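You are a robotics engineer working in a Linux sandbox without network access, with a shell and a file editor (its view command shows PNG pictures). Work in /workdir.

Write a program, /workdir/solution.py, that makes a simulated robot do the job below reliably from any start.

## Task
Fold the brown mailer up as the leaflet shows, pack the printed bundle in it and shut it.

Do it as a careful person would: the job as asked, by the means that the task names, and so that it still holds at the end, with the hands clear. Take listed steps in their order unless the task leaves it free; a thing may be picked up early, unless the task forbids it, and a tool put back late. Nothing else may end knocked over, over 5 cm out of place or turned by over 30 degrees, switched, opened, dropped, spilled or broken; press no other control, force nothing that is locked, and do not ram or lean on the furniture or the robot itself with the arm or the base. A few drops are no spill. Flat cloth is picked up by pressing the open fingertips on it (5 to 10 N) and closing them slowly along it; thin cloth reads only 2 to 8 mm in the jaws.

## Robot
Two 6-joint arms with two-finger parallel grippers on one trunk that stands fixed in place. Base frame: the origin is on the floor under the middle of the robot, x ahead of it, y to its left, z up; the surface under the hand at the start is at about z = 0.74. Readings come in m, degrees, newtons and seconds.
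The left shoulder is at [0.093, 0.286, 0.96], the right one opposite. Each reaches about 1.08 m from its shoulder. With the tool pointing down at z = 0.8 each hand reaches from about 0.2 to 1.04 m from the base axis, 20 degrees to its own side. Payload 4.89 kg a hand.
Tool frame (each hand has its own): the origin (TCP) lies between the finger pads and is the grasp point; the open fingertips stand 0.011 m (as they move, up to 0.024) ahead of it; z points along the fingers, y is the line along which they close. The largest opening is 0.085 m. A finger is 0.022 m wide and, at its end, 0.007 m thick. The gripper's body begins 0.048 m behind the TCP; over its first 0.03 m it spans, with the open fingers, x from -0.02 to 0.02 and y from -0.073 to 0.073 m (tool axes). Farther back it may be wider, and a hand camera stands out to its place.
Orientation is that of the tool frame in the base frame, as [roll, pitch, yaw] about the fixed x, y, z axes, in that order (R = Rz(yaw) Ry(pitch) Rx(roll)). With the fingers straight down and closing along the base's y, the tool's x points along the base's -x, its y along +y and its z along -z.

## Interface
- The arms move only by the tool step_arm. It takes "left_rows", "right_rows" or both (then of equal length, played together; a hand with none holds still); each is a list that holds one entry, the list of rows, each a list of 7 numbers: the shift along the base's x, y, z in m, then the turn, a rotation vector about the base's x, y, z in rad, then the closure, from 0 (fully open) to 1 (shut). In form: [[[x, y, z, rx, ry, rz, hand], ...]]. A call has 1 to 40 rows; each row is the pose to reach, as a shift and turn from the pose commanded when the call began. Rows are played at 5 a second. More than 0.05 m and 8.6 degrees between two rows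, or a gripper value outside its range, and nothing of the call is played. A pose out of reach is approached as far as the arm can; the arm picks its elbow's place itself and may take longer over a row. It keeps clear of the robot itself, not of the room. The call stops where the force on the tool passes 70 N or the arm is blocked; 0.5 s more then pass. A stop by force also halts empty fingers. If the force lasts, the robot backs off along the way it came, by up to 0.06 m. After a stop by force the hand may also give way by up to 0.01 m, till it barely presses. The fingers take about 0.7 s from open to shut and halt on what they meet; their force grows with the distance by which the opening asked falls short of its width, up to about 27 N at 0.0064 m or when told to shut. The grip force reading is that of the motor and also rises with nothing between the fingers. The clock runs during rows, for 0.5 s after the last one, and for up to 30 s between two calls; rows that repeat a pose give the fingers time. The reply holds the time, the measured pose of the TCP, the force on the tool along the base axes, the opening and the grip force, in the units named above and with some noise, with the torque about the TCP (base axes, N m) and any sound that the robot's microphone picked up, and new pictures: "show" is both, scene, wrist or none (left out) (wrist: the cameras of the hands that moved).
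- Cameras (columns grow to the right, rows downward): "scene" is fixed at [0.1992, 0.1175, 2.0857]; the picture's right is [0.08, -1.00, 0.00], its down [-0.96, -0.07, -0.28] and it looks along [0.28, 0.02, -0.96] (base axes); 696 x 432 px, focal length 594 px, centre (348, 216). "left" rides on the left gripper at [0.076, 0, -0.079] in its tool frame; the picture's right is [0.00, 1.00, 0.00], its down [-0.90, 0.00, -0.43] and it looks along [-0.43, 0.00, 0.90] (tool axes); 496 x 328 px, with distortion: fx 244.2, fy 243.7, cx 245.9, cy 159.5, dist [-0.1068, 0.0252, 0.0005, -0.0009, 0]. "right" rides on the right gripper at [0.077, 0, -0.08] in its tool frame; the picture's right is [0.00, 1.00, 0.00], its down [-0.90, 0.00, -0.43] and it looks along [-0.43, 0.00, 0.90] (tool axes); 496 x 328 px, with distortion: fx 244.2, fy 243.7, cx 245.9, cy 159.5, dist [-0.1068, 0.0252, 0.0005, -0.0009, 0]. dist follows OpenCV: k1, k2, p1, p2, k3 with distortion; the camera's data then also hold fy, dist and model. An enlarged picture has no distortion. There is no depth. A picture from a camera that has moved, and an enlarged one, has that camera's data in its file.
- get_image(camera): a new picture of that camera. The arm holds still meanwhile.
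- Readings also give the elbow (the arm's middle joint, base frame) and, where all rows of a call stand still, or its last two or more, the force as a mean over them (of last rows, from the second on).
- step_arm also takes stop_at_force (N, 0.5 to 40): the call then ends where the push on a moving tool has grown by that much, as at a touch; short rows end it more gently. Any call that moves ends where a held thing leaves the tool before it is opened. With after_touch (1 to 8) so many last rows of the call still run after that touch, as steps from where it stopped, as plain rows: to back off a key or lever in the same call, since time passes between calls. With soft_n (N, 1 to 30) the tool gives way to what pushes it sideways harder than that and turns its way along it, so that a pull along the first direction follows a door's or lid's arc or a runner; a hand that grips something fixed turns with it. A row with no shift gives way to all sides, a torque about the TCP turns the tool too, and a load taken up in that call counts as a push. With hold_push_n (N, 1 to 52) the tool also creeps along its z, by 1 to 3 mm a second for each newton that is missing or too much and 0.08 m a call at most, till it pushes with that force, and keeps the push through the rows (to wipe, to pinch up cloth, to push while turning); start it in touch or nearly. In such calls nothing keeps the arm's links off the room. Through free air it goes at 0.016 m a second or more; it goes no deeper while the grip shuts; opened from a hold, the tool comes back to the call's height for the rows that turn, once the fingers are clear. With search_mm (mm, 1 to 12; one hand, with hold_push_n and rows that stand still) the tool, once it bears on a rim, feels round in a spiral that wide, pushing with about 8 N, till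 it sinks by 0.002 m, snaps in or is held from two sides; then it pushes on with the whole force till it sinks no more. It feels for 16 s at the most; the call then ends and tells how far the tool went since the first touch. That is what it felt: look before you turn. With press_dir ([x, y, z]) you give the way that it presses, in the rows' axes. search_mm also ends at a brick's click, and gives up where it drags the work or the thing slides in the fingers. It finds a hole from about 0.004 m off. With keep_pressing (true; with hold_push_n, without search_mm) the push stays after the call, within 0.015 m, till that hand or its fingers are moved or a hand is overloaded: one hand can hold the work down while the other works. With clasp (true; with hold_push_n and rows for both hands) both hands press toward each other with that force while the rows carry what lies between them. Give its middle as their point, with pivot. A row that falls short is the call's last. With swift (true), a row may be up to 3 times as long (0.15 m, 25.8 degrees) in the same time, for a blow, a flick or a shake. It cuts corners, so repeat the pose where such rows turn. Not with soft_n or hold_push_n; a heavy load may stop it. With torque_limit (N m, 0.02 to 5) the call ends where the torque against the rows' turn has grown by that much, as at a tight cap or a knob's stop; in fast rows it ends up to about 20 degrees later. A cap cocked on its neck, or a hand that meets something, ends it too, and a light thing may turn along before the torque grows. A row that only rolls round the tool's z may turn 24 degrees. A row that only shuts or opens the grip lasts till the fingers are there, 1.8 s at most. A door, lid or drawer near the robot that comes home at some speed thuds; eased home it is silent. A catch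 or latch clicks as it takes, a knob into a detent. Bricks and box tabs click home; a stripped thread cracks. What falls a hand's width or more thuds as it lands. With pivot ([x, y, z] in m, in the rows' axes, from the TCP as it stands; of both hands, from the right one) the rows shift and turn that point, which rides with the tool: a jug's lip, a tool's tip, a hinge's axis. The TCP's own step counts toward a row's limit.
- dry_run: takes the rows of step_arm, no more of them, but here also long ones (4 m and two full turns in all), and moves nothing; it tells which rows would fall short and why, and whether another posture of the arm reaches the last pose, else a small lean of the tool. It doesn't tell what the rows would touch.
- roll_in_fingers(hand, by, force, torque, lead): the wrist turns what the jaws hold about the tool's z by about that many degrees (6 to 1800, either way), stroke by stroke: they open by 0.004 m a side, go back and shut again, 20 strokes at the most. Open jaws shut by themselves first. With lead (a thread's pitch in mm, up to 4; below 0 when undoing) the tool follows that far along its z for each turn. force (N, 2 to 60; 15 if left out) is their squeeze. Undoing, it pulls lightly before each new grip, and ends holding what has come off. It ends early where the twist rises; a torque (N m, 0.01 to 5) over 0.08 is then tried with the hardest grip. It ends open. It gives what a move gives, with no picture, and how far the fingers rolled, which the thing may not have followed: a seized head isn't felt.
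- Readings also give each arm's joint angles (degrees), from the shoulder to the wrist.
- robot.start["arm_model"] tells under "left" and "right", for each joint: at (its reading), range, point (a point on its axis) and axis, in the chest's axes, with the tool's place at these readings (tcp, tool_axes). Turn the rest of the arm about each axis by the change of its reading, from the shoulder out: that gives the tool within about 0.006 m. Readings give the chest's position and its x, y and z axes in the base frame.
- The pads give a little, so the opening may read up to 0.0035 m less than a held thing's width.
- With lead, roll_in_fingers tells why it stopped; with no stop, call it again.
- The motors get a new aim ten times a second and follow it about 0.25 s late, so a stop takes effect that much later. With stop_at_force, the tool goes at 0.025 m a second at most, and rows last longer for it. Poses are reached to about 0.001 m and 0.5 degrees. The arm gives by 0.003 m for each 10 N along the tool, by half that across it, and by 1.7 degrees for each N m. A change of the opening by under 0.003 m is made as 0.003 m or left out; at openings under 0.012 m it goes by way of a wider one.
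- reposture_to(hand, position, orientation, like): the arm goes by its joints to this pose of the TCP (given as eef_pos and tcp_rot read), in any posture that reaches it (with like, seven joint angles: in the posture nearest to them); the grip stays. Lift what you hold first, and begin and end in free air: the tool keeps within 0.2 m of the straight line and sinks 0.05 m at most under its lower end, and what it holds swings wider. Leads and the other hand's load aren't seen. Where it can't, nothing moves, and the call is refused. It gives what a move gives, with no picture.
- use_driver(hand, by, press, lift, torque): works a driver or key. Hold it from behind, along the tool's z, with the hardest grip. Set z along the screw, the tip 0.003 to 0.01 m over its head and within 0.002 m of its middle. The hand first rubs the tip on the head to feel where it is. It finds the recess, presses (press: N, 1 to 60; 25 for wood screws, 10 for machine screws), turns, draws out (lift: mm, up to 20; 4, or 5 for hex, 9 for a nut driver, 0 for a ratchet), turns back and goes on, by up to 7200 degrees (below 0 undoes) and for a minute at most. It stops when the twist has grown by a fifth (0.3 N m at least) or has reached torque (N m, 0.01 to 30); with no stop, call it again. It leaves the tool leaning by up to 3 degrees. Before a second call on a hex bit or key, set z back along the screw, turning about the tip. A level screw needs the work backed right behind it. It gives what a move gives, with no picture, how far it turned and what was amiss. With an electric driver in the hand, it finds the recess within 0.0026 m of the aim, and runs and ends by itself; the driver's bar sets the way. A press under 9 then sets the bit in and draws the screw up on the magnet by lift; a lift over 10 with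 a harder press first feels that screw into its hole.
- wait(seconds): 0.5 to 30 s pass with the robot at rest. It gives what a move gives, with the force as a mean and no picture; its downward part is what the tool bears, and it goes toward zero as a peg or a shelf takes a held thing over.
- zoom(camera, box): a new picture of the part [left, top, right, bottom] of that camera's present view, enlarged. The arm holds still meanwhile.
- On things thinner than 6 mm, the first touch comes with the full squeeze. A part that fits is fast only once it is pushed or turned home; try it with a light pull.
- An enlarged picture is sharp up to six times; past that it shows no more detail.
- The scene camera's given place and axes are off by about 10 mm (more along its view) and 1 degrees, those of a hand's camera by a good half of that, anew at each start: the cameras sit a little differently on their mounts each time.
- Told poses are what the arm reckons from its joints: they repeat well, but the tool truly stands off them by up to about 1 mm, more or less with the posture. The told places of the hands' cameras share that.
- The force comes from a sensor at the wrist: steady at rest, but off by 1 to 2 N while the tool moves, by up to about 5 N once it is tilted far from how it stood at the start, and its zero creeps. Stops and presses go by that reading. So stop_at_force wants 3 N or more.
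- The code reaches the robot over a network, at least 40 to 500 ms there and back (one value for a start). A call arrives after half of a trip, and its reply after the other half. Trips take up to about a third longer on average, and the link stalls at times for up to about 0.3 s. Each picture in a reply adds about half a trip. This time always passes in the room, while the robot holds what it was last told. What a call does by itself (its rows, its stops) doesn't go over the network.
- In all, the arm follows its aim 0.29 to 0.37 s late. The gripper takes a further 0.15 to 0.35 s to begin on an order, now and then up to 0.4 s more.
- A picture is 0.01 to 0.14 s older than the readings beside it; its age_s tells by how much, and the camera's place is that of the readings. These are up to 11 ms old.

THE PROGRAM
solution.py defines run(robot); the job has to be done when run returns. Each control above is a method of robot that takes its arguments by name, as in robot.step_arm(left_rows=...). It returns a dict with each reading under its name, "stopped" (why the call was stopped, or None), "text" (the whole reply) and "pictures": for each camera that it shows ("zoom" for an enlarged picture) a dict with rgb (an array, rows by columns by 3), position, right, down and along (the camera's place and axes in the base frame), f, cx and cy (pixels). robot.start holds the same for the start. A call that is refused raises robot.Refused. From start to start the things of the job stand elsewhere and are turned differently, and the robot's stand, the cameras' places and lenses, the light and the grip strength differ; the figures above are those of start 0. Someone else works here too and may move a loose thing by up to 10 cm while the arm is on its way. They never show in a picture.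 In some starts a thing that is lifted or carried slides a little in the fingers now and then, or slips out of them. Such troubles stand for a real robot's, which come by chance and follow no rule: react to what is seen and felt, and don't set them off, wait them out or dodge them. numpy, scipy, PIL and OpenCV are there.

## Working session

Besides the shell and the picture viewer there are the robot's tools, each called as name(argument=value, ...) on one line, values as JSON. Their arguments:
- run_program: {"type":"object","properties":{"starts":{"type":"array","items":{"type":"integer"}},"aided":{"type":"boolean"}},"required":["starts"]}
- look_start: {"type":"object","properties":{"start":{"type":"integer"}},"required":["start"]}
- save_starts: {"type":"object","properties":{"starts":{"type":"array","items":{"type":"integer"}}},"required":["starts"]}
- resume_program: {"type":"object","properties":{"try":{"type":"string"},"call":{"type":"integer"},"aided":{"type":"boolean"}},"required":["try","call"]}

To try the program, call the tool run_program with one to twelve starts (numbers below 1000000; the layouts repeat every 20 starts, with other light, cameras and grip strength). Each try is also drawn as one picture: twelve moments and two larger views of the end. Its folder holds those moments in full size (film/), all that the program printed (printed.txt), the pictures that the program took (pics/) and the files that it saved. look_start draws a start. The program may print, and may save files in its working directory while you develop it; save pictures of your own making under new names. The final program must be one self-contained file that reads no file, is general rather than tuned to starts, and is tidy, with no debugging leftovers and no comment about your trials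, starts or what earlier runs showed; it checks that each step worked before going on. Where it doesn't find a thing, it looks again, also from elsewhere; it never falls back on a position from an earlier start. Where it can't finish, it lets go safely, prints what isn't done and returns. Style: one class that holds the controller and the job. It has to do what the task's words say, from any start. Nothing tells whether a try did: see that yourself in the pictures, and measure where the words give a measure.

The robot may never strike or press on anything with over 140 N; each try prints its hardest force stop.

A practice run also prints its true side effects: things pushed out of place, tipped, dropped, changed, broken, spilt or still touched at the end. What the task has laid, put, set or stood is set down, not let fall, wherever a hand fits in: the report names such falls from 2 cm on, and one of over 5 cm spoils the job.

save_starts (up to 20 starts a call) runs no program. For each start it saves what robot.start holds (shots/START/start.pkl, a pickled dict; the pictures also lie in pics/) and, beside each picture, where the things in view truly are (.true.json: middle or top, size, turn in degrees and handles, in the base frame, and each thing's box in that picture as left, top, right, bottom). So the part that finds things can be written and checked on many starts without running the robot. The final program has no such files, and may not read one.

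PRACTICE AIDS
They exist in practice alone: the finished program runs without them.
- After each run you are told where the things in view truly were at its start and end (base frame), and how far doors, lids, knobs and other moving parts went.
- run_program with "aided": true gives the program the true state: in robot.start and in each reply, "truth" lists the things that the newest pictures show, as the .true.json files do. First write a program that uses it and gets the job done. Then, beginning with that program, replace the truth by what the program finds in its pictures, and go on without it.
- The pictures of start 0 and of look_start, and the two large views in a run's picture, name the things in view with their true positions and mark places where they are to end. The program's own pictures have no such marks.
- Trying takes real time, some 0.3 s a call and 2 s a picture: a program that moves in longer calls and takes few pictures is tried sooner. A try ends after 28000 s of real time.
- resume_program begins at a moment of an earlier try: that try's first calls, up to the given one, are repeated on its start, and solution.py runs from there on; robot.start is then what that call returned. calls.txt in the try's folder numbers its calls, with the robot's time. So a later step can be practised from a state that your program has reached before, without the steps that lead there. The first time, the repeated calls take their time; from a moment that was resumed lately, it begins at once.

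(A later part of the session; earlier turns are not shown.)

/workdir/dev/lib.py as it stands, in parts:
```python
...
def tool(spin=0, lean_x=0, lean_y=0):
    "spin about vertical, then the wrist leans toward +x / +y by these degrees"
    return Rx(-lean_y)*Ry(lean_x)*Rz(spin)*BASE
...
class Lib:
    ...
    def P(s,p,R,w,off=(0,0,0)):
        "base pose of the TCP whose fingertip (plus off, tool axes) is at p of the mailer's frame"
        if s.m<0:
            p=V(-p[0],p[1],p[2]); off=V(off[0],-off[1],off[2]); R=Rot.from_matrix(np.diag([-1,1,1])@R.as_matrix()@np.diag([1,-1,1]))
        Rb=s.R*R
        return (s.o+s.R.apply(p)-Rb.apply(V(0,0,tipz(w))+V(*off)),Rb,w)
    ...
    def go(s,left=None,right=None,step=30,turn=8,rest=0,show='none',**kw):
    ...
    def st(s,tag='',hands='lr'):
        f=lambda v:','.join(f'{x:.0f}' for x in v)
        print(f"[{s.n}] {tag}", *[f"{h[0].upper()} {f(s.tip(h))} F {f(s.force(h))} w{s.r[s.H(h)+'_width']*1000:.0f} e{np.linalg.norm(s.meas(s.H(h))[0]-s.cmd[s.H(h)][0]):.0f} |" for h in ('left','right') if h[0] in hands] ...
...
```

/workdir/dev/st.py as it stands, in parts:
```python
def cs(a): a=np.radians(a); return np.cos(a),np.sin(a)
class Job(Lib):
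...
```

```bash
cd /workdir && cat dev/lib.py && cat dev/st.py && cat dev/mk.sh && ls dev runs
```

```text
import numpy as np, cv2, json, time
from scipy.spatial.transform import Rotation as Rot, Slerp
np.set_printoptions(precision=1, suppress=True, linewidth=160)
V = lambda *a: np.array(a, float)
def unit(v): v=np.asarray(v,float); return v/np.linalg.norm(v)
def Rz(a): return Rot.from_euler('z',a,degrees=True)
def Rx(a): return Rot.from_euler('x',a,degrees=True)
def Ry(a): return Rot.from_euler('y',a,degrees=True)
DOWN = Rot.from_euler('xyz',[180,0,180],degrees=True)
# tool in the mailer's frame: fingers down, closing along x, camera toward -y (the front)
BASE = Rz(90)*DOWN
def tool(spin=0, lean_x=0, lean_y=0):
    "spin about vertical, then the wrist leans toward +x / +y by these degrees"
    return Rx(-lean_y)*Ry(lean_x)*Rz(spin)*BASE
def tipz(w):
    s=(w/2-5.0)/57.0
    return 24.0-57.0*(1-np.sqrt(1-s*s))
class Lib:
    def __init__(s, robot):
        s.robot=robot; s.r=robot.start; s.cmd={}; s.n=0
        for h in ('left','right'): s.sync(h); 
        s.o=V(0,0,740); s.R=Rz(-90); s.truth={}; s.last={}; s.note(s.r); s.hist={}; s.mem={}; s.m=1
        if STATE:
            s.n=STATE['n']; s.o=V(*STATE['o']); s.R=Rz(STATE['yaw']); s.mem=STATE.get('mem',{})
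            for h,(p,q,w) in STATE['cmd'].items(): s.cmd[h]=(V(*p),Rot.from_quat(q),w)
    def snap(s):
        s.hist[s.n]=dict(n=s.n,o=s.o.tolist(),yaw=float(s.R.as_euler('xyz',degrees=True)[2]),mem=s.mem,cmd={h:(p.tolist(),R.as_quat().tolist(),float(w)) for h,(p,R,w) in s.cmd.items()})
        json.dump(s.hist,open('hist.json','w'))
    def note(s,r):
        s.r=r
        for k,v in r.items():
            if not k.startswith(('left','right','chest','stop')) and 'times' not in k+str(v) and k not in ('stopped','text','t','truth','pictures','arm_model'): print('   *',k,str(v)[:150])
        t=r.get('truth')
        if t:
            if isinstance(t,dict): t=t['things']
            s.last={x['name'].replace('brown mailer ',''):x for x in t}
            s.truth.update(s.last)
        return r
    def meas(s,h):
        return V(*s.r[h+'_eef_pos'])*1000, Rot.from_euler('xyz',s.r[h+'_tcp_rot'],degrees=True)
    def sync(s,h):
        p,R=s.meas(h); w=s.cmd[h][2] if h in s.cmd else (min(85,s.r[h+'_width']*1000) if s.r[h+'_width']>0.002 else 0)
        s.cmd[h]=(p,R,w)
    def frame_truth(s):
        T=s.truth; c=V(*T['brown mailer']['centre'])*1000; yaw=T['brown mailer']['yaw']
        A=[];B=[]
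        for n,q in {'left outer wall':(-127.2,0),'right outer wall':(127.2,0),'brown mailer':(0,0),'back wall':(0,51.3),'front wall':(0,-51.3)}.items():
            if n in s.last: A.append(q); B.append(V(*s.last[n].get('pivot',s.last[n]['centre']))[:2]*1000)
        if len(A)>=3:
            A=np.array(A);B=np.array(B); a=A-A.mean(0); b=B-B.mean(0)
            yaw=np.degrees(np.arctan2((a[:,0]*b[:,1]-a[:,1]*b[:,0]).sum(),(a*b).sum()))
            c[:2]=B.mean(0)-Rz(yaw).apply([*A.mean(0),0])[:2]
        s.o=V(c[0],c[1],740); s.R=Rz(yaw)
        print('frame',s.o,round(yaw,2)); s.snap()
    def P(s,p,R,w,off=(0,0,0)):
        "base pose of the TCP whose fingertip (plus off, tool axes) is at p of the mailer's frame"
        if s.m<0:
            p=V(-p[0],p[1],p[2]); off=V(off[0],-off[1],off[2]); R=Rot.from_matrix(np.diag([-1,1,1])@R.as_matrix()@np.diag([1,-1,1]))
        Rb=s.R*R
        return (s.o+s.R.apply(p)-Rb.apply(V(0,0,tipz(w))+V(*off)),Rb,w)
    def tip(s,h,off=(0,0,0)):
        h=s.H(h); p,R=s.meas(h)
        return s.R.inv().apply(p+R.apply(V(0,0,tipz(s.r[h+'_width']*1000))+V(*off))-s.o)*V(s.m,1,1)
    def H(s,h): return h if s.m>0 else {'left':'right','right':'left'}[h]
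    def force(s,h): return s.R.inv().apply(s.r[s.H(h)+'_contact_force'])*V(s.m,1,1)
    def go(s,left=None,right=None,step=30,turn=8,rest=0,show='none',**kw):
        if s.m<0: left,right=right,left
        paths={h:([p] if isinstance(p,tuple) else list(p)) for h,p in (('left',left),('right',right)) if p is not None}
        n=max(len(p) for p in paths.values())
        for h,p in paths.items(): paths[h]=[s.cmd[h]]+p+[p[-1]]*(n-len(p))
        rows={h:[] for h in paths}
        for i in range(n):
            k=1
            for h,p in paths.items():
                a,b=p[i],p[i+1]
                k=max(k,int(np.ceil(max(np.linalg.norm(b[0]-a[0])/step,np.degrees((b[1]*a[1].inv()).magnitude())/turn)-1e-6)))
            for h,p in paths.items():
                a,b=p[i],p[i+1]; rv=(b[1]*a[1].inv()).as_rotvec()
                for j in range(1,k+1):
                    t=j/k; rows[h].append((a[0]+(b[0]-a[0])*t,Rot.from_rotvec(rv*t)*a[1],a[2]+(b[2]-a[2])*t))
        for h in rows: rows[h]+= [rows[h][-1]]*rest
        N=len(next(iter(rows.values())))
        for i in range(0,N,40):
            args={}
            for h in rows:
                p0,R0,_=s.cmd[h]
                args[h+'_rows']=[[[*map(float,(p-p0)/1000),*map(float,(R*R0.inv()).as_rotvec()),float(np.clip(1-w/85,0,1))] for p,R,w in rows[h][i:i+40]]]
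            r=s.note(s.robot.step_arm(show=show if i+40>=N else 'none',**args,**kw)); s.n+=1
            for h in rows: s.cmd[h]=rows[h][i:i+40][-1]
            short=[f'{k}: {v}' for k,v in r.items() if 'out of reach' in k]
            if short: raise RuntimeError(f'call {s.n}: {short}')
            if r['stopped'] or 'hold_push_n' in kw:
                for h in rows: s.sync(h)
                if r['stopped']: print('  stopped:',r['stopped']); s.snap(); break
            s.snap()
        return r
    def st(s,tag='',hands='lr'):
        f=lambda v:','.join(f'{x:.0f}' for x in v)
        print(f"[{s.n}] {tag}", *[f"{h[0].upper()} {f(s.tip(h))} F {f(s.force(h))} w{s.r[s.H(h)+'_width']*1000:.0f} e{np.linalg.norm(s.meas(s.H(h))[0]-s.cmd[s.H(h)][0]):.0f} |" for h in ('left','right') if h[0] in hands],s.angs())
    def angs(s):
        m=s.last.get('brown mailer')
        t='' if not m else 'box '+','.join(f'{x:.0f}' for x in s.R.inv().apply(V(*m['centre'])*1000-s.o))+f" y{m['yaw']:.0f} t{m['tilt']} "
        A={''.join(w[0] for w in k.split()).upper():v['now'] for k,v in s.last.items() if 'now' in v}
        return t+' '.join(f'{k}={A[k]:.0f}' for k in 'FW BW L TF LLW RLW LFE LBE RFE RBE LOW LWT LIW ROW RWT RIW'.split() if k in A and abs(A[k])>=.5)
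    def ang(s,look=True):
        if look: s.note(s.robot.get_image(camera='scene')); s.n+=1
        m=s.last.get('brown mailer')
        print('     ',m and (s.R.inv().apply(V(*m['centre'])*1000-s.o),m['yaw'],m['tilt']),{''.join(w[0] for w in k.split()).upper():v['now'] for k,v in s.last.items() if 'now' in v})
    def wait(s,t): s.note(s.robot.wait(seconds=t)); s.n+=1; s.snap()
    def zoom(s,p=(0,0,0),half=200,cam='scene'):
        c=s.cam if hasattr(s,'cam') else s.robot.start['pictures'].get('scene')
        if c is None: c=s.robot.get_image(camera='scene')['pictures']['scene']; s.n+=1
        s.cam=c
        d=(s.o+s.R.apply(p))/1000-c['position']; z=d@c['along']
        u=c['cx']+c['f']*(d@c['right'])/z; v=c['cy']+c['f']*(d@c['down'])/z; a=c['f']*half/1000/z
        s.note(s.robot.zoom(camera='scene',box=[int(max(0,u-a)),int(max(0,v-a*.62)),int(min(696,u+a)),int(min(432,v+a*.62))])); s.n+=1; s.snap()
    def press(s,p,R,w,depth):
        "pose that sets the lowest corner of the fingertips on p, depth below the card's top"
        x=R.apply([1,0,0]); k=-np.sign(x[2]) if abs(x[2])>.05 else 0
        return s.P((p[0],p[1],3-depth),R,w,off=(11*k,0,0))
    def drag(s,x,y,yaw):
        L,R=tool(0,-15),tool(0,15)
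        both=lambda d: dict(left=s.press((-150,20),L,0,d),right=s.press((150,20),R,0,d))
        s.go(**both(-70)); s.go(**both(-6)); s.go(**both(2),step=4,rest=1); s.st('down')
        o0,R0=s.o.copy(),s.R; rv=(Rz(yaw)*R0.inv()).as_rotvec(); P={'left':[],'right':[]}
        for t in np.linspace(0,1,6)[1:]:
            s.o=o0+(V(x,y,740)-o0)*t; s.R=Rot.from_rotvec(rv*t)*R0
            for h,p in both(2).items(): P[h].append(p)
        s.go(**P,step=8,turn=2); s.st('dragged')
        s.go(**both(-60)); s.frame_truth()
    def lifter(s,side,hinge,X=0,W=60,flip=False):
        "pose maker: the leading corners of two fingers, given in the flap's frame (d outward from the crease, z up)"
        Q=Rz(side)
        def f(d,z,lean=0,skew=0,roll=0):
            R=Rz(np.degrees(skew/(W+7)))*Ry(-np.degrees(roll/(W+7)))*tool(180 if flip else 0,0,-lean)
            return s.P(Q.apply([X,-hinge-d,z]),Q*R,W,off=(11 if flip else -11,0,0))
        return f

    def touch(s,p,R,d,w=0):
        "pose whose fingertips' outermost point along d lies on p"
        k=np.clip(R.inv().apply(unit(d))[:2]*8,-1,1)
        return s.P(p,R,w,off=(11*k[0],(w/2+7)*k[1],0))
def cs(a): a=np.radians(a); return np.cos(a),np.sin(a)
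class Job(Lib):
    def hold(s,h,p,R,newtons,w=0):
        s.go(**{h:s.press(p,R,w,-8)}); s.go(**{h:s.press(p,R,w,newtons/3)},step=4)
    def pry(s,h,f,E,push,lift,holder=None):
        "walk two fingertips under the edge at E; returns the edge's distance and the table's height"
        s.go(**{h:f(E+9,5,0,6)},step=15)
        s.go(**{h:f(E+9,-1.5,0,6)},step=3); z=s.tip(h)[2]
        z0=z+.1
        s.go(**{h:[f(E+9,z0+.6,0,6),f(E+6,z0,0,6),f(E+3-push/3,z0,0,6)]},step=3)
        a,b=f(E+9,z0,0,6)[0],f(E+8,z0,0,6)[0]
        E=E+9-(s.meas(s.H(h))[0]-a)@(b-a)-3; s.st(f'edge {E:.1f} z {z:.1f}',h[0])
        i=push/3
        s.go(**{h:f(E+3-i,z0,0,6)},**(holder or {}))
        s.go(**{h:f(E+3-i,z0+lift/2,0,6,lift)},rest=1); s.st('A up')
        s.go(**{h:[f(E-i+.8,z0+lift/2,0,0,lift),f(E+3-i,z0+lift/2,0,-6,lift),f(E+3-i,z0+1,0,-6,0),f(E-i,z0+1.5)]}); s.st('both',h[0])
        return E,z0
    def front(s,top=150,dwell=15):
        L=tool(-90,0,35); f=s.lifter(0,51.3)
        s.go(left=s.press((0,8),L,0,-15),right=f(62,60,0,6))
        s.hold('left',(0,8),L,30)
        E,z0=s.pry('right',f,53.1,10,6,dict(left=s.press((0,2),L,0,10)))
        def edge(a,h,l,i=4): c,n=cs(a); lc,ls=cs(l); return f((E-i)*c-h*ls,z0+(E-i)*n-h*lc,l)
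        def face(a,l,r=41): c,n=cs(a); return f(r*c+1.5*n,1.5+r*n-1.5*c,l)
        s.go(right=[edge(*k) for k in ((14,6,8),(22,6,15),(32,8,15),(45,10,15),(60,12,15))],step=6); s.st('60','r')
        s.go(right=[face(a,10) for a in np.linspace(75,top,8)],left=s.press((0,4),L,0,10),step=8); s.wait(dwell); s.st('top')
        s.go(right=[face(a,10) for a in np.linspace(top,65,6)]+[f(40,80)],left=s.press((0,6),L,0,8),step=15); s.st('off','')
        s.go(left=s.press((0,8),L,0,-80))
    def crack(s,a=85):
        def pinch(g,a,w,r=16,X=50,dz=0):
            gc,gs=cs(g); c,n=cs(a+g); return s.P((X,51.3-102.6*gc-r*c,1.5+102.6*gs+r*n+dz),Rx(90-a-g)*tool(90,15),w)
        H=tool(-90,-20,35); hp=(-45,70)
        s.go(right=[pinch(0,a,30,90)],left=s.press(hp,H,0,-70))
        s.go(right=pinch(0,a,30)); s.hold('left',hp,H,28)
        s.go(right=pinch(0,a,0),rest=2); s.st('pinched','r')
        s.go(right=[pinch(g,a-g*.2,0) for g in np.linspace(0,78,8)[1:]],step=12,turn=6); s.st('cracked','r')
        s.go(right=[pinch(g,a-g*.2,0) for g in (65,52,38)],step=12,turn=6)
        s.go(left=[s.press(hp,H,0,-10),s.P((-110,130,170),tool(-120,-15,30),0)])
        s.go(right=[pinch(g,a-g*.2,0) for g in (28,19,9,0)]+[pinch(0,a,0,dz=-2)],step=12,turn=6,left=s.P((-60,190,230),tool(-145,0,20),0)); s.st('down','r')
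        s.go(left=[s.P((0,270,200),tool(-163,0,15),0),s.P((70,265,110),tool(-163,0,20),0),s.under(20,22),s.under(28,25)])
        s.go(right=[pinch(0,a,30),pinch(0,a,30),pinch(0,a,30)]); s.go(right=pinch(0,a,30,90)); s.st('free','l')
    def under(s,a,l,r=177,X=70):
        c,n=cs(a); return s.touch((X,51.3+r*c+1.5*n,1.5+r*n-1.5*c),tool(-163,0,l),(0,-1,0))
    def back(s,top=149,dwell=15):
        H=tool(-90,55); hp=(150,-10)
        s.go(right=[s.P((130,-50,120),tool(0,20),0),s.P((160,-10,90),tool(-90,40),0),s.press(hp,H,0,-30)])
        s.hold('right',hp,H,34)
        s.go(left=[s.under(a,l) for a,l in ((40,27),(55,30),(70,32))],step=20); s.st('70','l')
        s.go(left=[s.under(80,32,150),s.under(85,30,100),s.under(85,30,41)],step=20); s.st('85','l')
        lean=lambda a:np.clip(115-a,10,55)
        s.go(left=[s.under(a,lean(a),41) for a in np.linspace(95,top,6)],step=8); s.st('top'); s.wait(dwell); s.st('top','l')
        s.go(left=[s.under(a,lean(a),41) for a in np.linspace(top,72,6)]+[s.P((70,110,40),tool(-163,0,40),0)],step=12); s.st('off','')
        s.go(left=[s.P((70,150,230),tool(-163,0,20),0),s.P((-60,120,260),tool(-90),0),s.P((-120,0,200),tool(0,-20),0)],right=[s.press(hp,H,0,-70),s.P((190,-10,130),tool(0,10),0)])
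    def ear(s,back,top=165,dwell=10):
        k=-1 if back else 1
        def at(e,r=30,gap=0,z=22):
            c,n=cs(e); u=V(c,k*n,0); d=V(-n,k*c,0)
            R=tool(90,np.interp(e,(60,160),(28,5)),-np.interp(e,(60,160),(20,30))) if back else tool()
            ax=-R.apply([0,0,1]); up=ax/ax[2]*(46-z); up[2]=0
            t=np.clip(up@d/4,0,1)
            sup=abs(R.apply([1,0,0])@d)*11+abs(R.apply([0,1,0])@d)*7
            return s.P(V(123.9,-51.3*k,z)+u*r-d*(1.5+sup+gap)-up*t,R,0)
        s.go(right=[at(-20,32,6,110)] if not back else [s.P((215,30,90),tool(90,20,-10),0),s.P((205,75,45),tool(90,28,-20),0)]); s.go(right=at(-20,32,6))
        s.go(right=[at(e) for e in np.linspace(0,90,7)],step=10); s.st('90','r')
        s.go(right=[at(e) for e in np.linspace(105,top,5)],step=10); s.wait(dwell); s.st('top','r')
        s.go(right=[at(e) for e in np.linspace(top,75,6)]+[at(75,30,8),at(75,30,8,100)],step=15); s.st('off','')
    def floor_hold(s,n=28,x=-10):
        H=tool(0,-22); s.go(left=s.press((x,0),H,0,-90)); s.hold('left',(x,0),H,n)
    def floor_free(s,x=-10):
        s.go(left=[s.press((x,0),tool(0,-22),0,-90),s.P((-170,-10,130),tool(0,-10),0)])
    def side_up(s):
        f=s.lifter(90,183.6,flip=True)
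        s.go(right=[s.P((230,-10,110),tool(0),60),f(62,70,0,6)])
        E,z0=s.pry('right',f,52.4,8,6)
        def edge(a,h,l,i=3.5): c,n=cs(a); lc,ls=cs(l); return f((E-i)*c-h*ls,z0+(E-i)*n-h*lc,l)
        for k in ((14,6,8),(22,6,15),(32,8,22),(45,12,32),(52,20,45)): s.go(right=edge(*k),step=6); s.st(str(k[0]),'r')
        def arc(a,r,l): c,n=cs(a); return f(r*c-56.4,1.5+r*n,l)
        for k in ((14,76,50),(25,72,50),(45,70,48),(70,70,45)): s.go(right=arc(*k),step=8); s.st(str(k[0]),'r')
        s.go(right=[arc(50,70,48),arc(25,72,50),arc(15,120,45),arc(30,160,20)],step=15); s.st('off','')
    def side_roll(s):
        def arc(a,r,l): c,n=cs(a); return s.touch((127.2+r*c,0,1.5+r*n),tool(0,l),(-1,0,0))
        s.go(right=[arc(28,160,15),arc(14,125,30),arc(22,85,35)])
        s.go(right=[arc(40,85,33),arc(60,85,28),arc(80,85,20)],step=12); s.st('80','r')
        def roll(p,sl,w=None):
            c,n=cs(p); hc,hn=cs(p/2); x=127.2-6.7*hn-sl*n-1.5*-c; z=54.6+6.7*hc+sl*c+1.5*n
            if p<90: x+=7
            w=128.9-x if w is None else w
            return s.P((x+w/2,0,z),tool(),w)
        for k in ((20,30,20),(45,33,35),(70,35,50),(95,35,50),(115,35,42),(130,35),(145,35),(160,36),(172,38)): s.go(right=roll(*k),step=8,rest=1); s.st(str(k[0]),'r')
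        s.go(right=s.P((123.9,0,14),tool(),0),rest=3); s.st('pinch','r')
        s.go(right=s.P((123.9,0,14),tool(),22),rest=3); s.st('open','r')
#!/bin/bash
# mk.sh eX.py [run call]
cd /workdir
if [ -n "$2" ]; then python3 -c "
import json,glob
d=glob.glob('runs/$2_*')[0]; f=glob.glob(d+'/**/hist.json',recursive=True)[0]
print('STATE=',json.load(open(f))['$3'])" > solution.py; else echo "STATE=None" > solution.py; fi
cat dev/lib.py dev/st.py dev/$1 >> solution.py
python3 -m py_compile solution.py
dev:
a.png
e1.py
e2.py
e3.py
fake.py
geom.py
lib.py
m0.png
m1.png
m2.png
m3.png
mk.sh
mont.py
pics.py
st.py
t.py
vis.py

runs:
002_start0
003_start4
004_start4
005_start4
006_start4
007_start4
008_start4
009_start4
010_start4
011_start4
012_start4
013_start4
014_start4
015_start4
016_start4
017_start4
018_start4
019_start4
020_start4
021_start4
022_start4
023_start4
024_start4
025_start4
026_start4
027_start4
```

```bash
cd /workdir && cat dev/e2.py dev/e3.py && cat dev/pics.py dev/vis.py && cat runs/027_start4/printed.txt | tail -40 && ls runs/027_start4
```

```text
def run(robot):
    s=Job(robot)
    def at(x,z,w): return s.P((x+w/2,0,z),tool(),w)
    s.go(right=[at(105,58.5,50),at(119,58,50)],step=8); s.st('over','r')
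    for z in (55,52,48):
        s.go(right=at(119,z,50),rest=1); s.st(f'z{z}','r')
    s.wait(15); s.st('dwell','r')
    s.go(right=[at(119,56,50),at(108,54,50),at(90,48,45)],step=6); s.st('out','r')
    def roll(p,sl,w=None):
        c,n=cs(p); x=120.5-sl*n+1.5*c; z=54.6+sl*c+1.5*n
        w=128.9-x if w is None else w
        return s.P((x+w/2,0,z),tool(),w)
    for k in ((130,35),(150,38),(165,42),(175,44)): s.go(right=roll(*k),step=8,rest=1); s.st(str(k[0]),'r')
    s.go(right=s.P((123.9,0,9),tool(),0),rest=3); s.st('pinch','r')
    s.go(right=s.P((123.9,0,9),tool(),22),rest=3); s.st('open','r')
def run(robot):
    s=Job(robot); s.frame_truth()
    s.drag(390,220,-90)
    s.front(); s.frame_truth()
    s.crack(); s.frame_truth()
    s.back(); s.frame_truth()
    s.floor_hold(); s.ear(False); s.ear(True)
    s.zoom((0,0,60))
import sys,glob,cv2,numpy as np,os
# usage: pics.py [run] pattern [cols] [scale] [first] [count]
runs=sorted(glob.glob('/workdir/runs/*'),key=os.path.getmtime)
a=sys.argv[1:]
d=runs[-1] if a[0]=='-' else glob.glob(f'/workdir/runs/{a[0]}_*')[0]
fs=sorted([f for p in a[1].split(',') for f in glob.glob(f'{d}/{p}.png') if not os.path.basename(f).startswith('000_')])
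cols=int(a[2]) if len(a)>2 else 2; sc=float(a[3]) if len(a)>3 else 1
if len(a)>4: fs=fs[int(a[4]):]
if len(a)>5: fs=fs[:int(a[5])]
W,H=int(696*sc),int(432*sc); ims=[]
for f in fs:
    im=cv2.imread(f); k=min(W/im.shape[1],H/im.shape[0]); im=cv2.resize(im,None,fx=k,fy=k,interpolation=cv2.INTER_AREA)[:H,:W]
    g=min(2.0,125/max(im.mean(),1)); im=np.clip(im*g,0,255).astype('uint8')
    t=np.zeros((H,W,3),'uint8'); t[:im.shape[0],:im.shape[1]]=im
    cv2.putText(t,os.path.basename(f)[:-4],(4,14),0,.45,(0,255,255),1); ims.append(t)
while len(ims)%cols: ims.append(np.zeros((H,W,3),'uint8'))
cv2.imwrite('/workdir/dev/a.png',np.vstack([np.hstack(ims[i:i+cols]) for i in range(0,len(ims),cols)]))
print(d,len(fs))
import numpy as np, cv2, json, glob
def load(png):
    c=json.load(open(png[:-4]+'.json')); c={k:(np.array(v) if isinstance(v,list) else v) for k,v in c.items()}
    c['rgb']=cv2.imread(png)[...,::-1].copy(); return c
def project(c,P):
    d=np.asarray(P,float)/1000-c['position']; z=d@c['along']; x=d@c['right']/z; y=d@c['down']/z
    ok=z>0.02
    if 'dist' in c:
        k1,k2,p1,p2,k3=c['dist']; r=x*x+y*y; g=1+r*(k1+r*(k2+r*k3)); ok=ok&(r<2.5)
        x,y=x*g+2*p1*x*y+p2*(r+2*x*x),y*g+p1*(r+2*y*y)+2*p2*x*y
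    return np.where(ok,c['cx']+c['f']*x,-1e3),np.where(ok,c['cy']+c.get('fy',c['f'])*y,-1e3)
def rect(c,o,yaw,xr,yr,z=743,res=1.0):
    X,Y=np.meshgrid(np.arange(xr[0],xr[1],res),np.arange(yr[1],yr[0],-res)); a=np.radians(yaw)
    P=np.stack([o[0]+X*np.cos(a)-Y*np.sin(a),o[1]+X*np.sin(a)+Y*np.cos(a),np.full_like(X,z)],-1)
    u,v=project(c,P); return cv2.remap(c['rgb'],u.astype('f4'),v.astype('f4'),cv2.INTER_LINEAR)
def grid(im,xr,yr,res,d=50):
    im=im.copy()
    for x in range(int(np.ceil(xr[0]/d)*d),int(xr[1]),d):
        u=int((x-xr[0])/res); im[::4,u]=(0,255,255); cv2.putText(im,str(x),(u+2,10),0,.35,(0,255,255),1)
    for y in range(int(np.floor(yr[0]/d)*d+d),int(yr[1]),d):
        v=int((yr[1]-y)/res); im[v,::4]=(0,255,255); cv2.putText(im,str(y),(2,v-2),0,.35,(0,255,255),1)
    return im
[79] over R 143,0,59 F -1,0,4 w50 e1 | box -1,0,1 y-90 t0 FW=82 BW=80 TF=0 LBE=-1 RFE=97 RBE=84 ROW=70 RWT=89 RIW=12
[80] z55 R 143,0,59 F 0,-1,8 w50 e4 | box -1,0,1 y-90 t0 FW=82 BW=80 TF=0 LBE=-1 RFE=97 RBE=85 ROW=70 RWT=89 RIW=12
[81] z52 R 141,0,57 F -2,-2,13 w51 e6 | box -1,0,1 y-90 t0 FW=82 BW=80 TF=0 LBE=-1 RFE=97 RBE=84 ROW=70 RWT=87 RIW=16
[82] z48 R 141,0,56 F -4,-4,17 w51 e8 | box -1,0,1 y-90 t0 FW=82 BW=80 TF=0 LBE=-1 RFE=97 RBE=84 ROW=70 RWT=80 RIW=27
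[83] dwell R 141,1,55 F -4,-3,15 w51 e7 | box -0,0,1 y-90 t0 FW=82 BW=82 TF=0 LBE=-1 RFE=96 RBE=85 ROW=69 RWT=79 RIW=31
[84] out R 111,-0,48 F 1,-0,1 w45 e1 | box -0,0,1 y-90 t0 FW=86 BW=83 TF=0 LBE=-1 RFE=97 RBE=90 ROW=90 RWT=82 RIW=24
[85] 130 R 110,1,35 F 2,-0,4 w37 e2 | box -0,0,1 y-90 t0 FW=86 BW=83 TF=0 LBE=-1 RFE=95 RBE=90 ROW=89 RWT=88 RIW=39
[86] 150 R 114,1,23 F 0,-1,3 w28 e1 | box -0,0,1 y-90 t0 FW=86 BW=84 TF=0 LBE=-1 RFE=93 RBE=90 ROW=90 RWT=90 RIW=58
  stopped: stopped in row 3 (right hand): the held thing left the tool; the commanded pose is now the measured one
[87] 165 R 118,1,14 F 0,-1,0 w22 e0 | box -0,0,2 y-90 t0 FW=86 BW=84 TF=0 LBE=-1 RFE=89 RBE=89 ROW=89 RWT=88 RIW=75
[88] 175 R 122,1,14 F 3,1,10 w13 e3 | box -0,0,1 y-90 t0 FW=86 BW=84 TF=0 LBE=-1 RFE=89 RBE=89 ROW=90 RWT=71 RIW=104
[89] pinch R 124,0,14 F 2,-0,13 w9 e5 | box -1,0,1 y-90 t0 FW=86 BW=84 TF=0 LBE=-1 RFE=90 RBE=90 ROW=90 RWT=71 RIW=109
[90] open R 123,0,9 F -0,-0,1 w22 e1 | box -1,0,1 y-90 t0 FW=86 BW=84 TF=0 LBE=-1 RFE=89 RBE=89 ROW=90 RWT=73 RIW=106
calls.txt
film
film.png
hist.json
printed.txt
solution.py
```

```bash
cd /workdir && cat > dev/e2.py <<'EOF'
def run(robot):
    s=Job(robot)
    for w in (30,45,60,80):
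        s.go(right=s.P((123.9,0,9),tool(),w),rest=2); s.st(f'open{w}','r')
    s.go(right=s.P((123.9,0,80),tool(),80),rest=2,show='wrist'); s.st('up','r')
    print(s.r['text'][:1500])
    for k in ('right inner wall','right wall top','right outer wall'): print(s.last.get(k))
EOF
dev/mk.sh e2.py 027 90 && tail -5 runs/027_start4/calls.txt
```

```text
86 240.7 s step_arm
87 242.9 s step_arm
88 244.7 s step_arm
89 246.2 s step_arm
90 249.0 s step_arm
```

resume_program(try="027_start4", call=90, aided=true)

```text
start 4: the program ran to its end; ended at 258 s after 5 calls; force stops 0; side effects: pk box is still touched; picture: runs/028_start4/film.png
truly, at the start (base frame, m): brown mailer middle [0.452, 0.171, 0.741], turned -97.0 degrees; printed bundle middle [0.529, -0.143, 0.766], turned -156.0 degrees; brown mailer inside top [0.456, 0.17, 0.743], turned -97.0 degrees; bundle board middle [0.529, -0.143, 0.743], turned 114.0 degrees; brown mailer right lid wing middle [0.589, 0.017, 0.741], turned to 0.0 degrees (shut 90.0, open 0.0); brown mailer right back ear middle [0.51, 0.016, 0.741], turned to 0.0 degrees (shut 90.0, open 0.0); brown mailer right inner wall middle [0.425, -0.04, 0.741], turned to 0.0 degrees (shut 90.0, open 0.0); brown mailer right wall top middle [0.429, -0.012, 0.741], turned to 0.0 degrees (shut 90.0, open 0.0); brown mailer right outer wall middle [0.433, 0.018, 0.741], turned to -0.0 degrees (shut 90.0, open 0.0); brown mailer left back ear middle [0.547, 0.306, 0.741], turned to 0.0 degrees (shut 90.0, open 0.0); brown mailer left lid wing middle [0.623, 0.285, 0.741], turned to 0.0 degrees (shut 90.0, open 0.0); brown mailer left outer wall middle [0.472, 0.324, 0.741], turned to -0.0 degrees (shut 90.0, open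 0.0); brown mailer left wall top middle [0.476, 0.353, 0.741], turned to 0.0 degrees (shut 90.0, open 0.0); brown mailer left inner wall middle [0.479, 0.382, 0.741], turned to 0.0 degrees (shut 90.0, open 0.0); brown mailer right front ear middle [0.358, 0.036, 0.741], turned to -0.0 degrees (shut 90.0, open 0.0); mailer leaflet middle [0.826, 0.299, 0.873], turned -84.0 degrees
truly, at the end (base frame, m): brown mailer middle [0.401, 0.218, 0.741], turned -90.0 degrees; printed bundle middle [0.529, -0.143, 0.766], turned -156.0 degrees; brown mailer inside top [0.405, 0.217, 0.743], turned -90.0 degrees; brown mailer right wall top middle [0.401, 0.093, 0.795], turned to 74.2 degrees (shut 90.0, open 0.0); brown mailer front wall middle [0.348, 0.218, 0.768], turned to 86.1 degrees (shut 90.0, open 0.0); brown mailer back wall middle [0.456, 0.217, 0.768], turned to 83.5 degrees (shut 90.0, open 0.0); brown mailer right inner wall middle [0.401, 0.097, 0.771], turned to 104.8 degrees (shut 90.0, open 0.0); brown mailer right outer wall middle [0.401, 0.09, 0.768], turned to 89.7 degrees (shut 90.0, open 0.0); brown mailer right lid wing middle [0.464, 0.082, 0.845], turned to -0.3 degrees (shut 90.0, open 0.0); brown mailer right front ear middle [0.37, 0.093, 0.768], turned to 89.4 degrees (shut 90.0, open 0.0); brown mailer right back ear middle [0.433, 0.093, 0.769], turned to 89.4 degrees (shut 90.0, open 0.0); brown mailer lid middle [0.464, 0.217, 0.844], turned to 0.1 degrees (shut 90.0, open 0.0); brown mailer left outer wall middle [0.402, 0.372, 0.742], turned to 0.0 degrees (shut 90.0, open 0.0); brown mailer left back ear middle [0.456, 0.364, 0.766], turned to -0.6 degrees (shut 90.0, open 0.0); brown mailer left lid wing middle [0.465, 0.352, 0.845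], turned to 0.2 degrees (shut 90.0, open 0.0); brown mailer tuck flap middle [0.472, 0.217, 0.916], turned to 0.5 degrees (shut 90.0, open 0.0)
truly, parts that move: brown mailer right lid wing turns from 90 (shut) to 0 (open) degrees: 0 at the start, -0.3 to 0 on the way, -0.3 at the end; brown mailer right back ear turns from 90 (shut) to 0 (open) degrees: 0 at the start, 0 to 101.5 on the way, 89.4 at the end; brown mailer right inner wall turns from 90 (shut) to 0 (open) degrees: 0 at the start, 0 to 109.1 on the way, 104.8 at the end; brown mailer right wall top turns from 90 (shut) to 0 (open) degrees: 0 at the start, 0 to 90.5 on the way, 74.2 at the end; brown mailer right outer wall turns from 90 (shut) to 0 (open) degrees: -0 at the start, -0 to 92.2 on the way, 89.7 at the end; brown mailer left back ear turns from 90 (shut) to 0 (open) degrees: 0 at the start, -0.6 to 0 on the way, -0.6 at the end; brown mailer left lid wing turns from 90 (shut) to 0 (open) degrees: 0 at the start, 0 to 0.2 on the way, 0.2 at the end; brown mailer left outer wall turns from 90 (shut) to 0 (open) degrees: -0 at the start, -0 to 0.1 on the way, 0 at the end
[91] open30 R 124,0,9 F 1,-0,0 w30 e1 | box -1,0,1 y-90 t0 FW=86 BW=84 LFE=-10 LBE=-1 RFE=89 RBE=89 ROW=90 RWT=74 RIW=105
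[92] open45 R 124,-0,9 F 0,-0,0 w45 e1 | box -1,0,1 y-90 t0 FW=86 BW=84 LFE=-10 LBE=-1 RFE=89 RBE=89 ROW=90 RWT=74 RIW=105
[93] open60 R 123,-0,9 F 1,-0,0 w60 e1 | box -1,0,1 y-90 t0 FW=86 BW=84 LFE=-10 LBE=-1 RFE=89 RBE=89 ROW=90 RWT=74 RIW=105
[94] open80 R 124,-1,9 F 0,-1,0 w81 e1 | box -1,0,1 y-90 t0 FW=86 BW=84 LFE=-10 LBE=-1 RFE=89 RBE=89 ROW=90 RWT=74 RIW=105
[95] up R 124,-1,80 F 1,-0,-0 w81 e1 | box -1,0,1 y-90 t0 FW=86 BW=84 LFE=-10 LBE=-1 RFE=89 RBE=89 ROW=90 RWT=74 RIW=105
t: 257.4
left_eef_pos: [0.4006, 0.2366, 0.7661]
left_tcp_rot: [-157.6, 0.3, 178.9]
left_contact_force: [1.3, 0.4, 6.1]
left_mean force: [1.48, 0.5, 6.09]
left_ft_torque: [0.08, 0.21, -0.14]
left_width: 0.0
left_grasp_force: 34.2
left_joint angles: [-7.3, 15.3, 0.0, 147.7, 159.8, 67.8, -9.1]
left_elbow: [0.1719, 0.4271, 1.3702]
right_eef_pos: [0.3996, 0.0929, 0.8318]
right_tcp_rot: [-180.0, -0.2, 179.9]
right_contact_force: [-0.5, -0.7, -0.1]
right_mean force: [-0.64, -0.56, 0.26]
right_ft_torque: [0.09, -0.05, -0.01]
right_width: 0.0806
right_grasp_force: 0.1
right_joint angles: [43.9, 28.9, 0.0, 102.2, 131.0, 89.9, 44.0]
right_elbow: [0.203, -0.272, 1.332]
right joints allow a turn about the tool's z of: [130.0, -220.0]
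chest position: [-0.0002, 0.0001, 0.9599]
chest axes: [[1.0, 0.0, 0.0001], [0.0, 1.0, 0.0], [-0.0001, 0.0, 1.0]]
{'name': 'brown mailer right inner wall', 'centre': [0.401, 0.097, 0.771], 'handles': [[0.401, 0.097, 0.752]], 'moves': 'turns', 'axis': [-1.0, 0.0, 0.0], 'pivot': [0.401, 0.096, 0.796], 'now': 104.8, 'shut_open': [90.0, 0.0]}
{'name': 'brown mailer right wall top', 'centre': [0.401, 0.093, 0.795], 'moves': 'turns', 'axis': [-1.0, 0.0, 0.0], 'pivot': [0.401, 0.09, 0.795], 'now': 74.2, 'shut_open': [90.0, 0.0]}
{'name': 'brown mailer right outer wall', 'centre': [0.401, 0.09, 0.768], 'moves': 'turns', 'axis': [-1.0, 0.0, 0.0], 'pivot': [0.401, 0.09, 0.741], 'now': 89.7, 'shut_open': [90.0, 0.0]}
```

```bash
cd /workdir && ls runs/028_start4 runs/028_start4/pics; python3 dev/pics.py 028 'pics/*,film/*' 2 1 0 1; cat runs/028_start4/calls.txt | tail -8
```

```text
runs/028_start4:
calls.txt
film
film.png
hist.json
pics
printed.txt
solution.py

runs/028_start4/pics:
126_right.json
126_right.png
/workdir/runs/028_start4 1
88 244.7 s step_arm
89 246.2 s step_arm
90 249.0 s step_arm
91 251.6 s step_arm
92 252.9 s step_arm
93 254.3 s step_arm
94 255.6 s step_arm
95 257.4 s step_arm
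```

View /workdir/runs/028_start4/film.png

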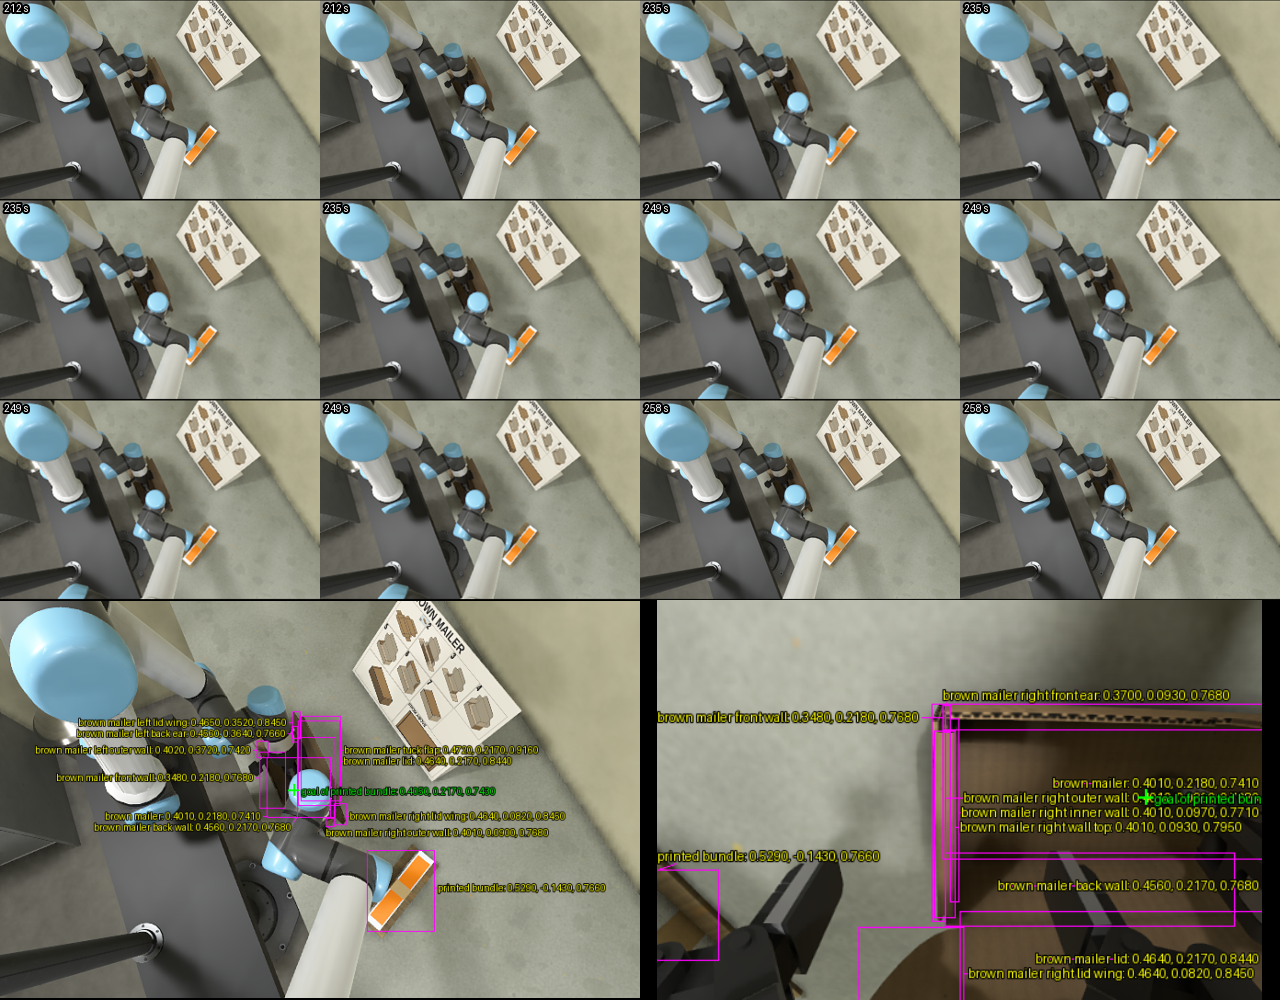

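```bash
cd /workdir && python3 - <<'EOF'
import re
s=open('dev/lib.py').read()
old=s[s.index("        for k,v in r.items():\n            if not k.startswith"):s.index("        t=r.get('truth')")]
new='''        for l in r.get('text','').splitlines():
            if not re.match(r'(t:|chest|stopped|truth|(left|right)_|(left|right) joints allow)',l) and 'times as' not in l: print('   *',l[:160])
'''
s=s.replace(old,new).replace('import numpy as np, cv2, json, time','import numpy as np, cv2, json, time, re')
open('dev/lib.py','w').write(s)
EOF
cat > dev/e2.py <<'EOF'
def run(robot):
    s=Job(robot)
    def roll(p,sl,w=None):
        c,n=cs(p); x=120.5-sl*n+1.5*c; z=54.6+sl*c+1.5*n
        w=128.9-x if w is None else w
        return s.P((x+w/2,0,z),tool(),w)
    for k in ((168,44),(171,44),(175,44)): s.go(right=roll(*k),step=8,rest=1); s.st(str(k[0]),'r')
    s.go(right=s.P((123.9,0,9),tool(),0),rest=3); s.st('pinch','r')
    s.go(right=s.P((123.9,0,9),tool(),40),rest=3); s.st('open','r')
    s.go(right=[s.P((123.9,0,70),tool(),40),s.P((110,0,70),tool(),0),s.P((100,0,70),tool(0,-30),0)],show='wrist')
    s.go(right=[s.P((123.9,0,70),tool(),0),s.P((123.9,0,58),tool(),0)])
    for z in (54,50,46,42): s.go(right=s.P((123.9,0,z),tool(),0),rest=2); s.st('press','r')
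    s.go(right=s.P((123.9,0,70),tool(),0),rest=2); s.st('off','r')
EOF
dev/mk.sh e2.py 027 87
```

```text
(no output)
```

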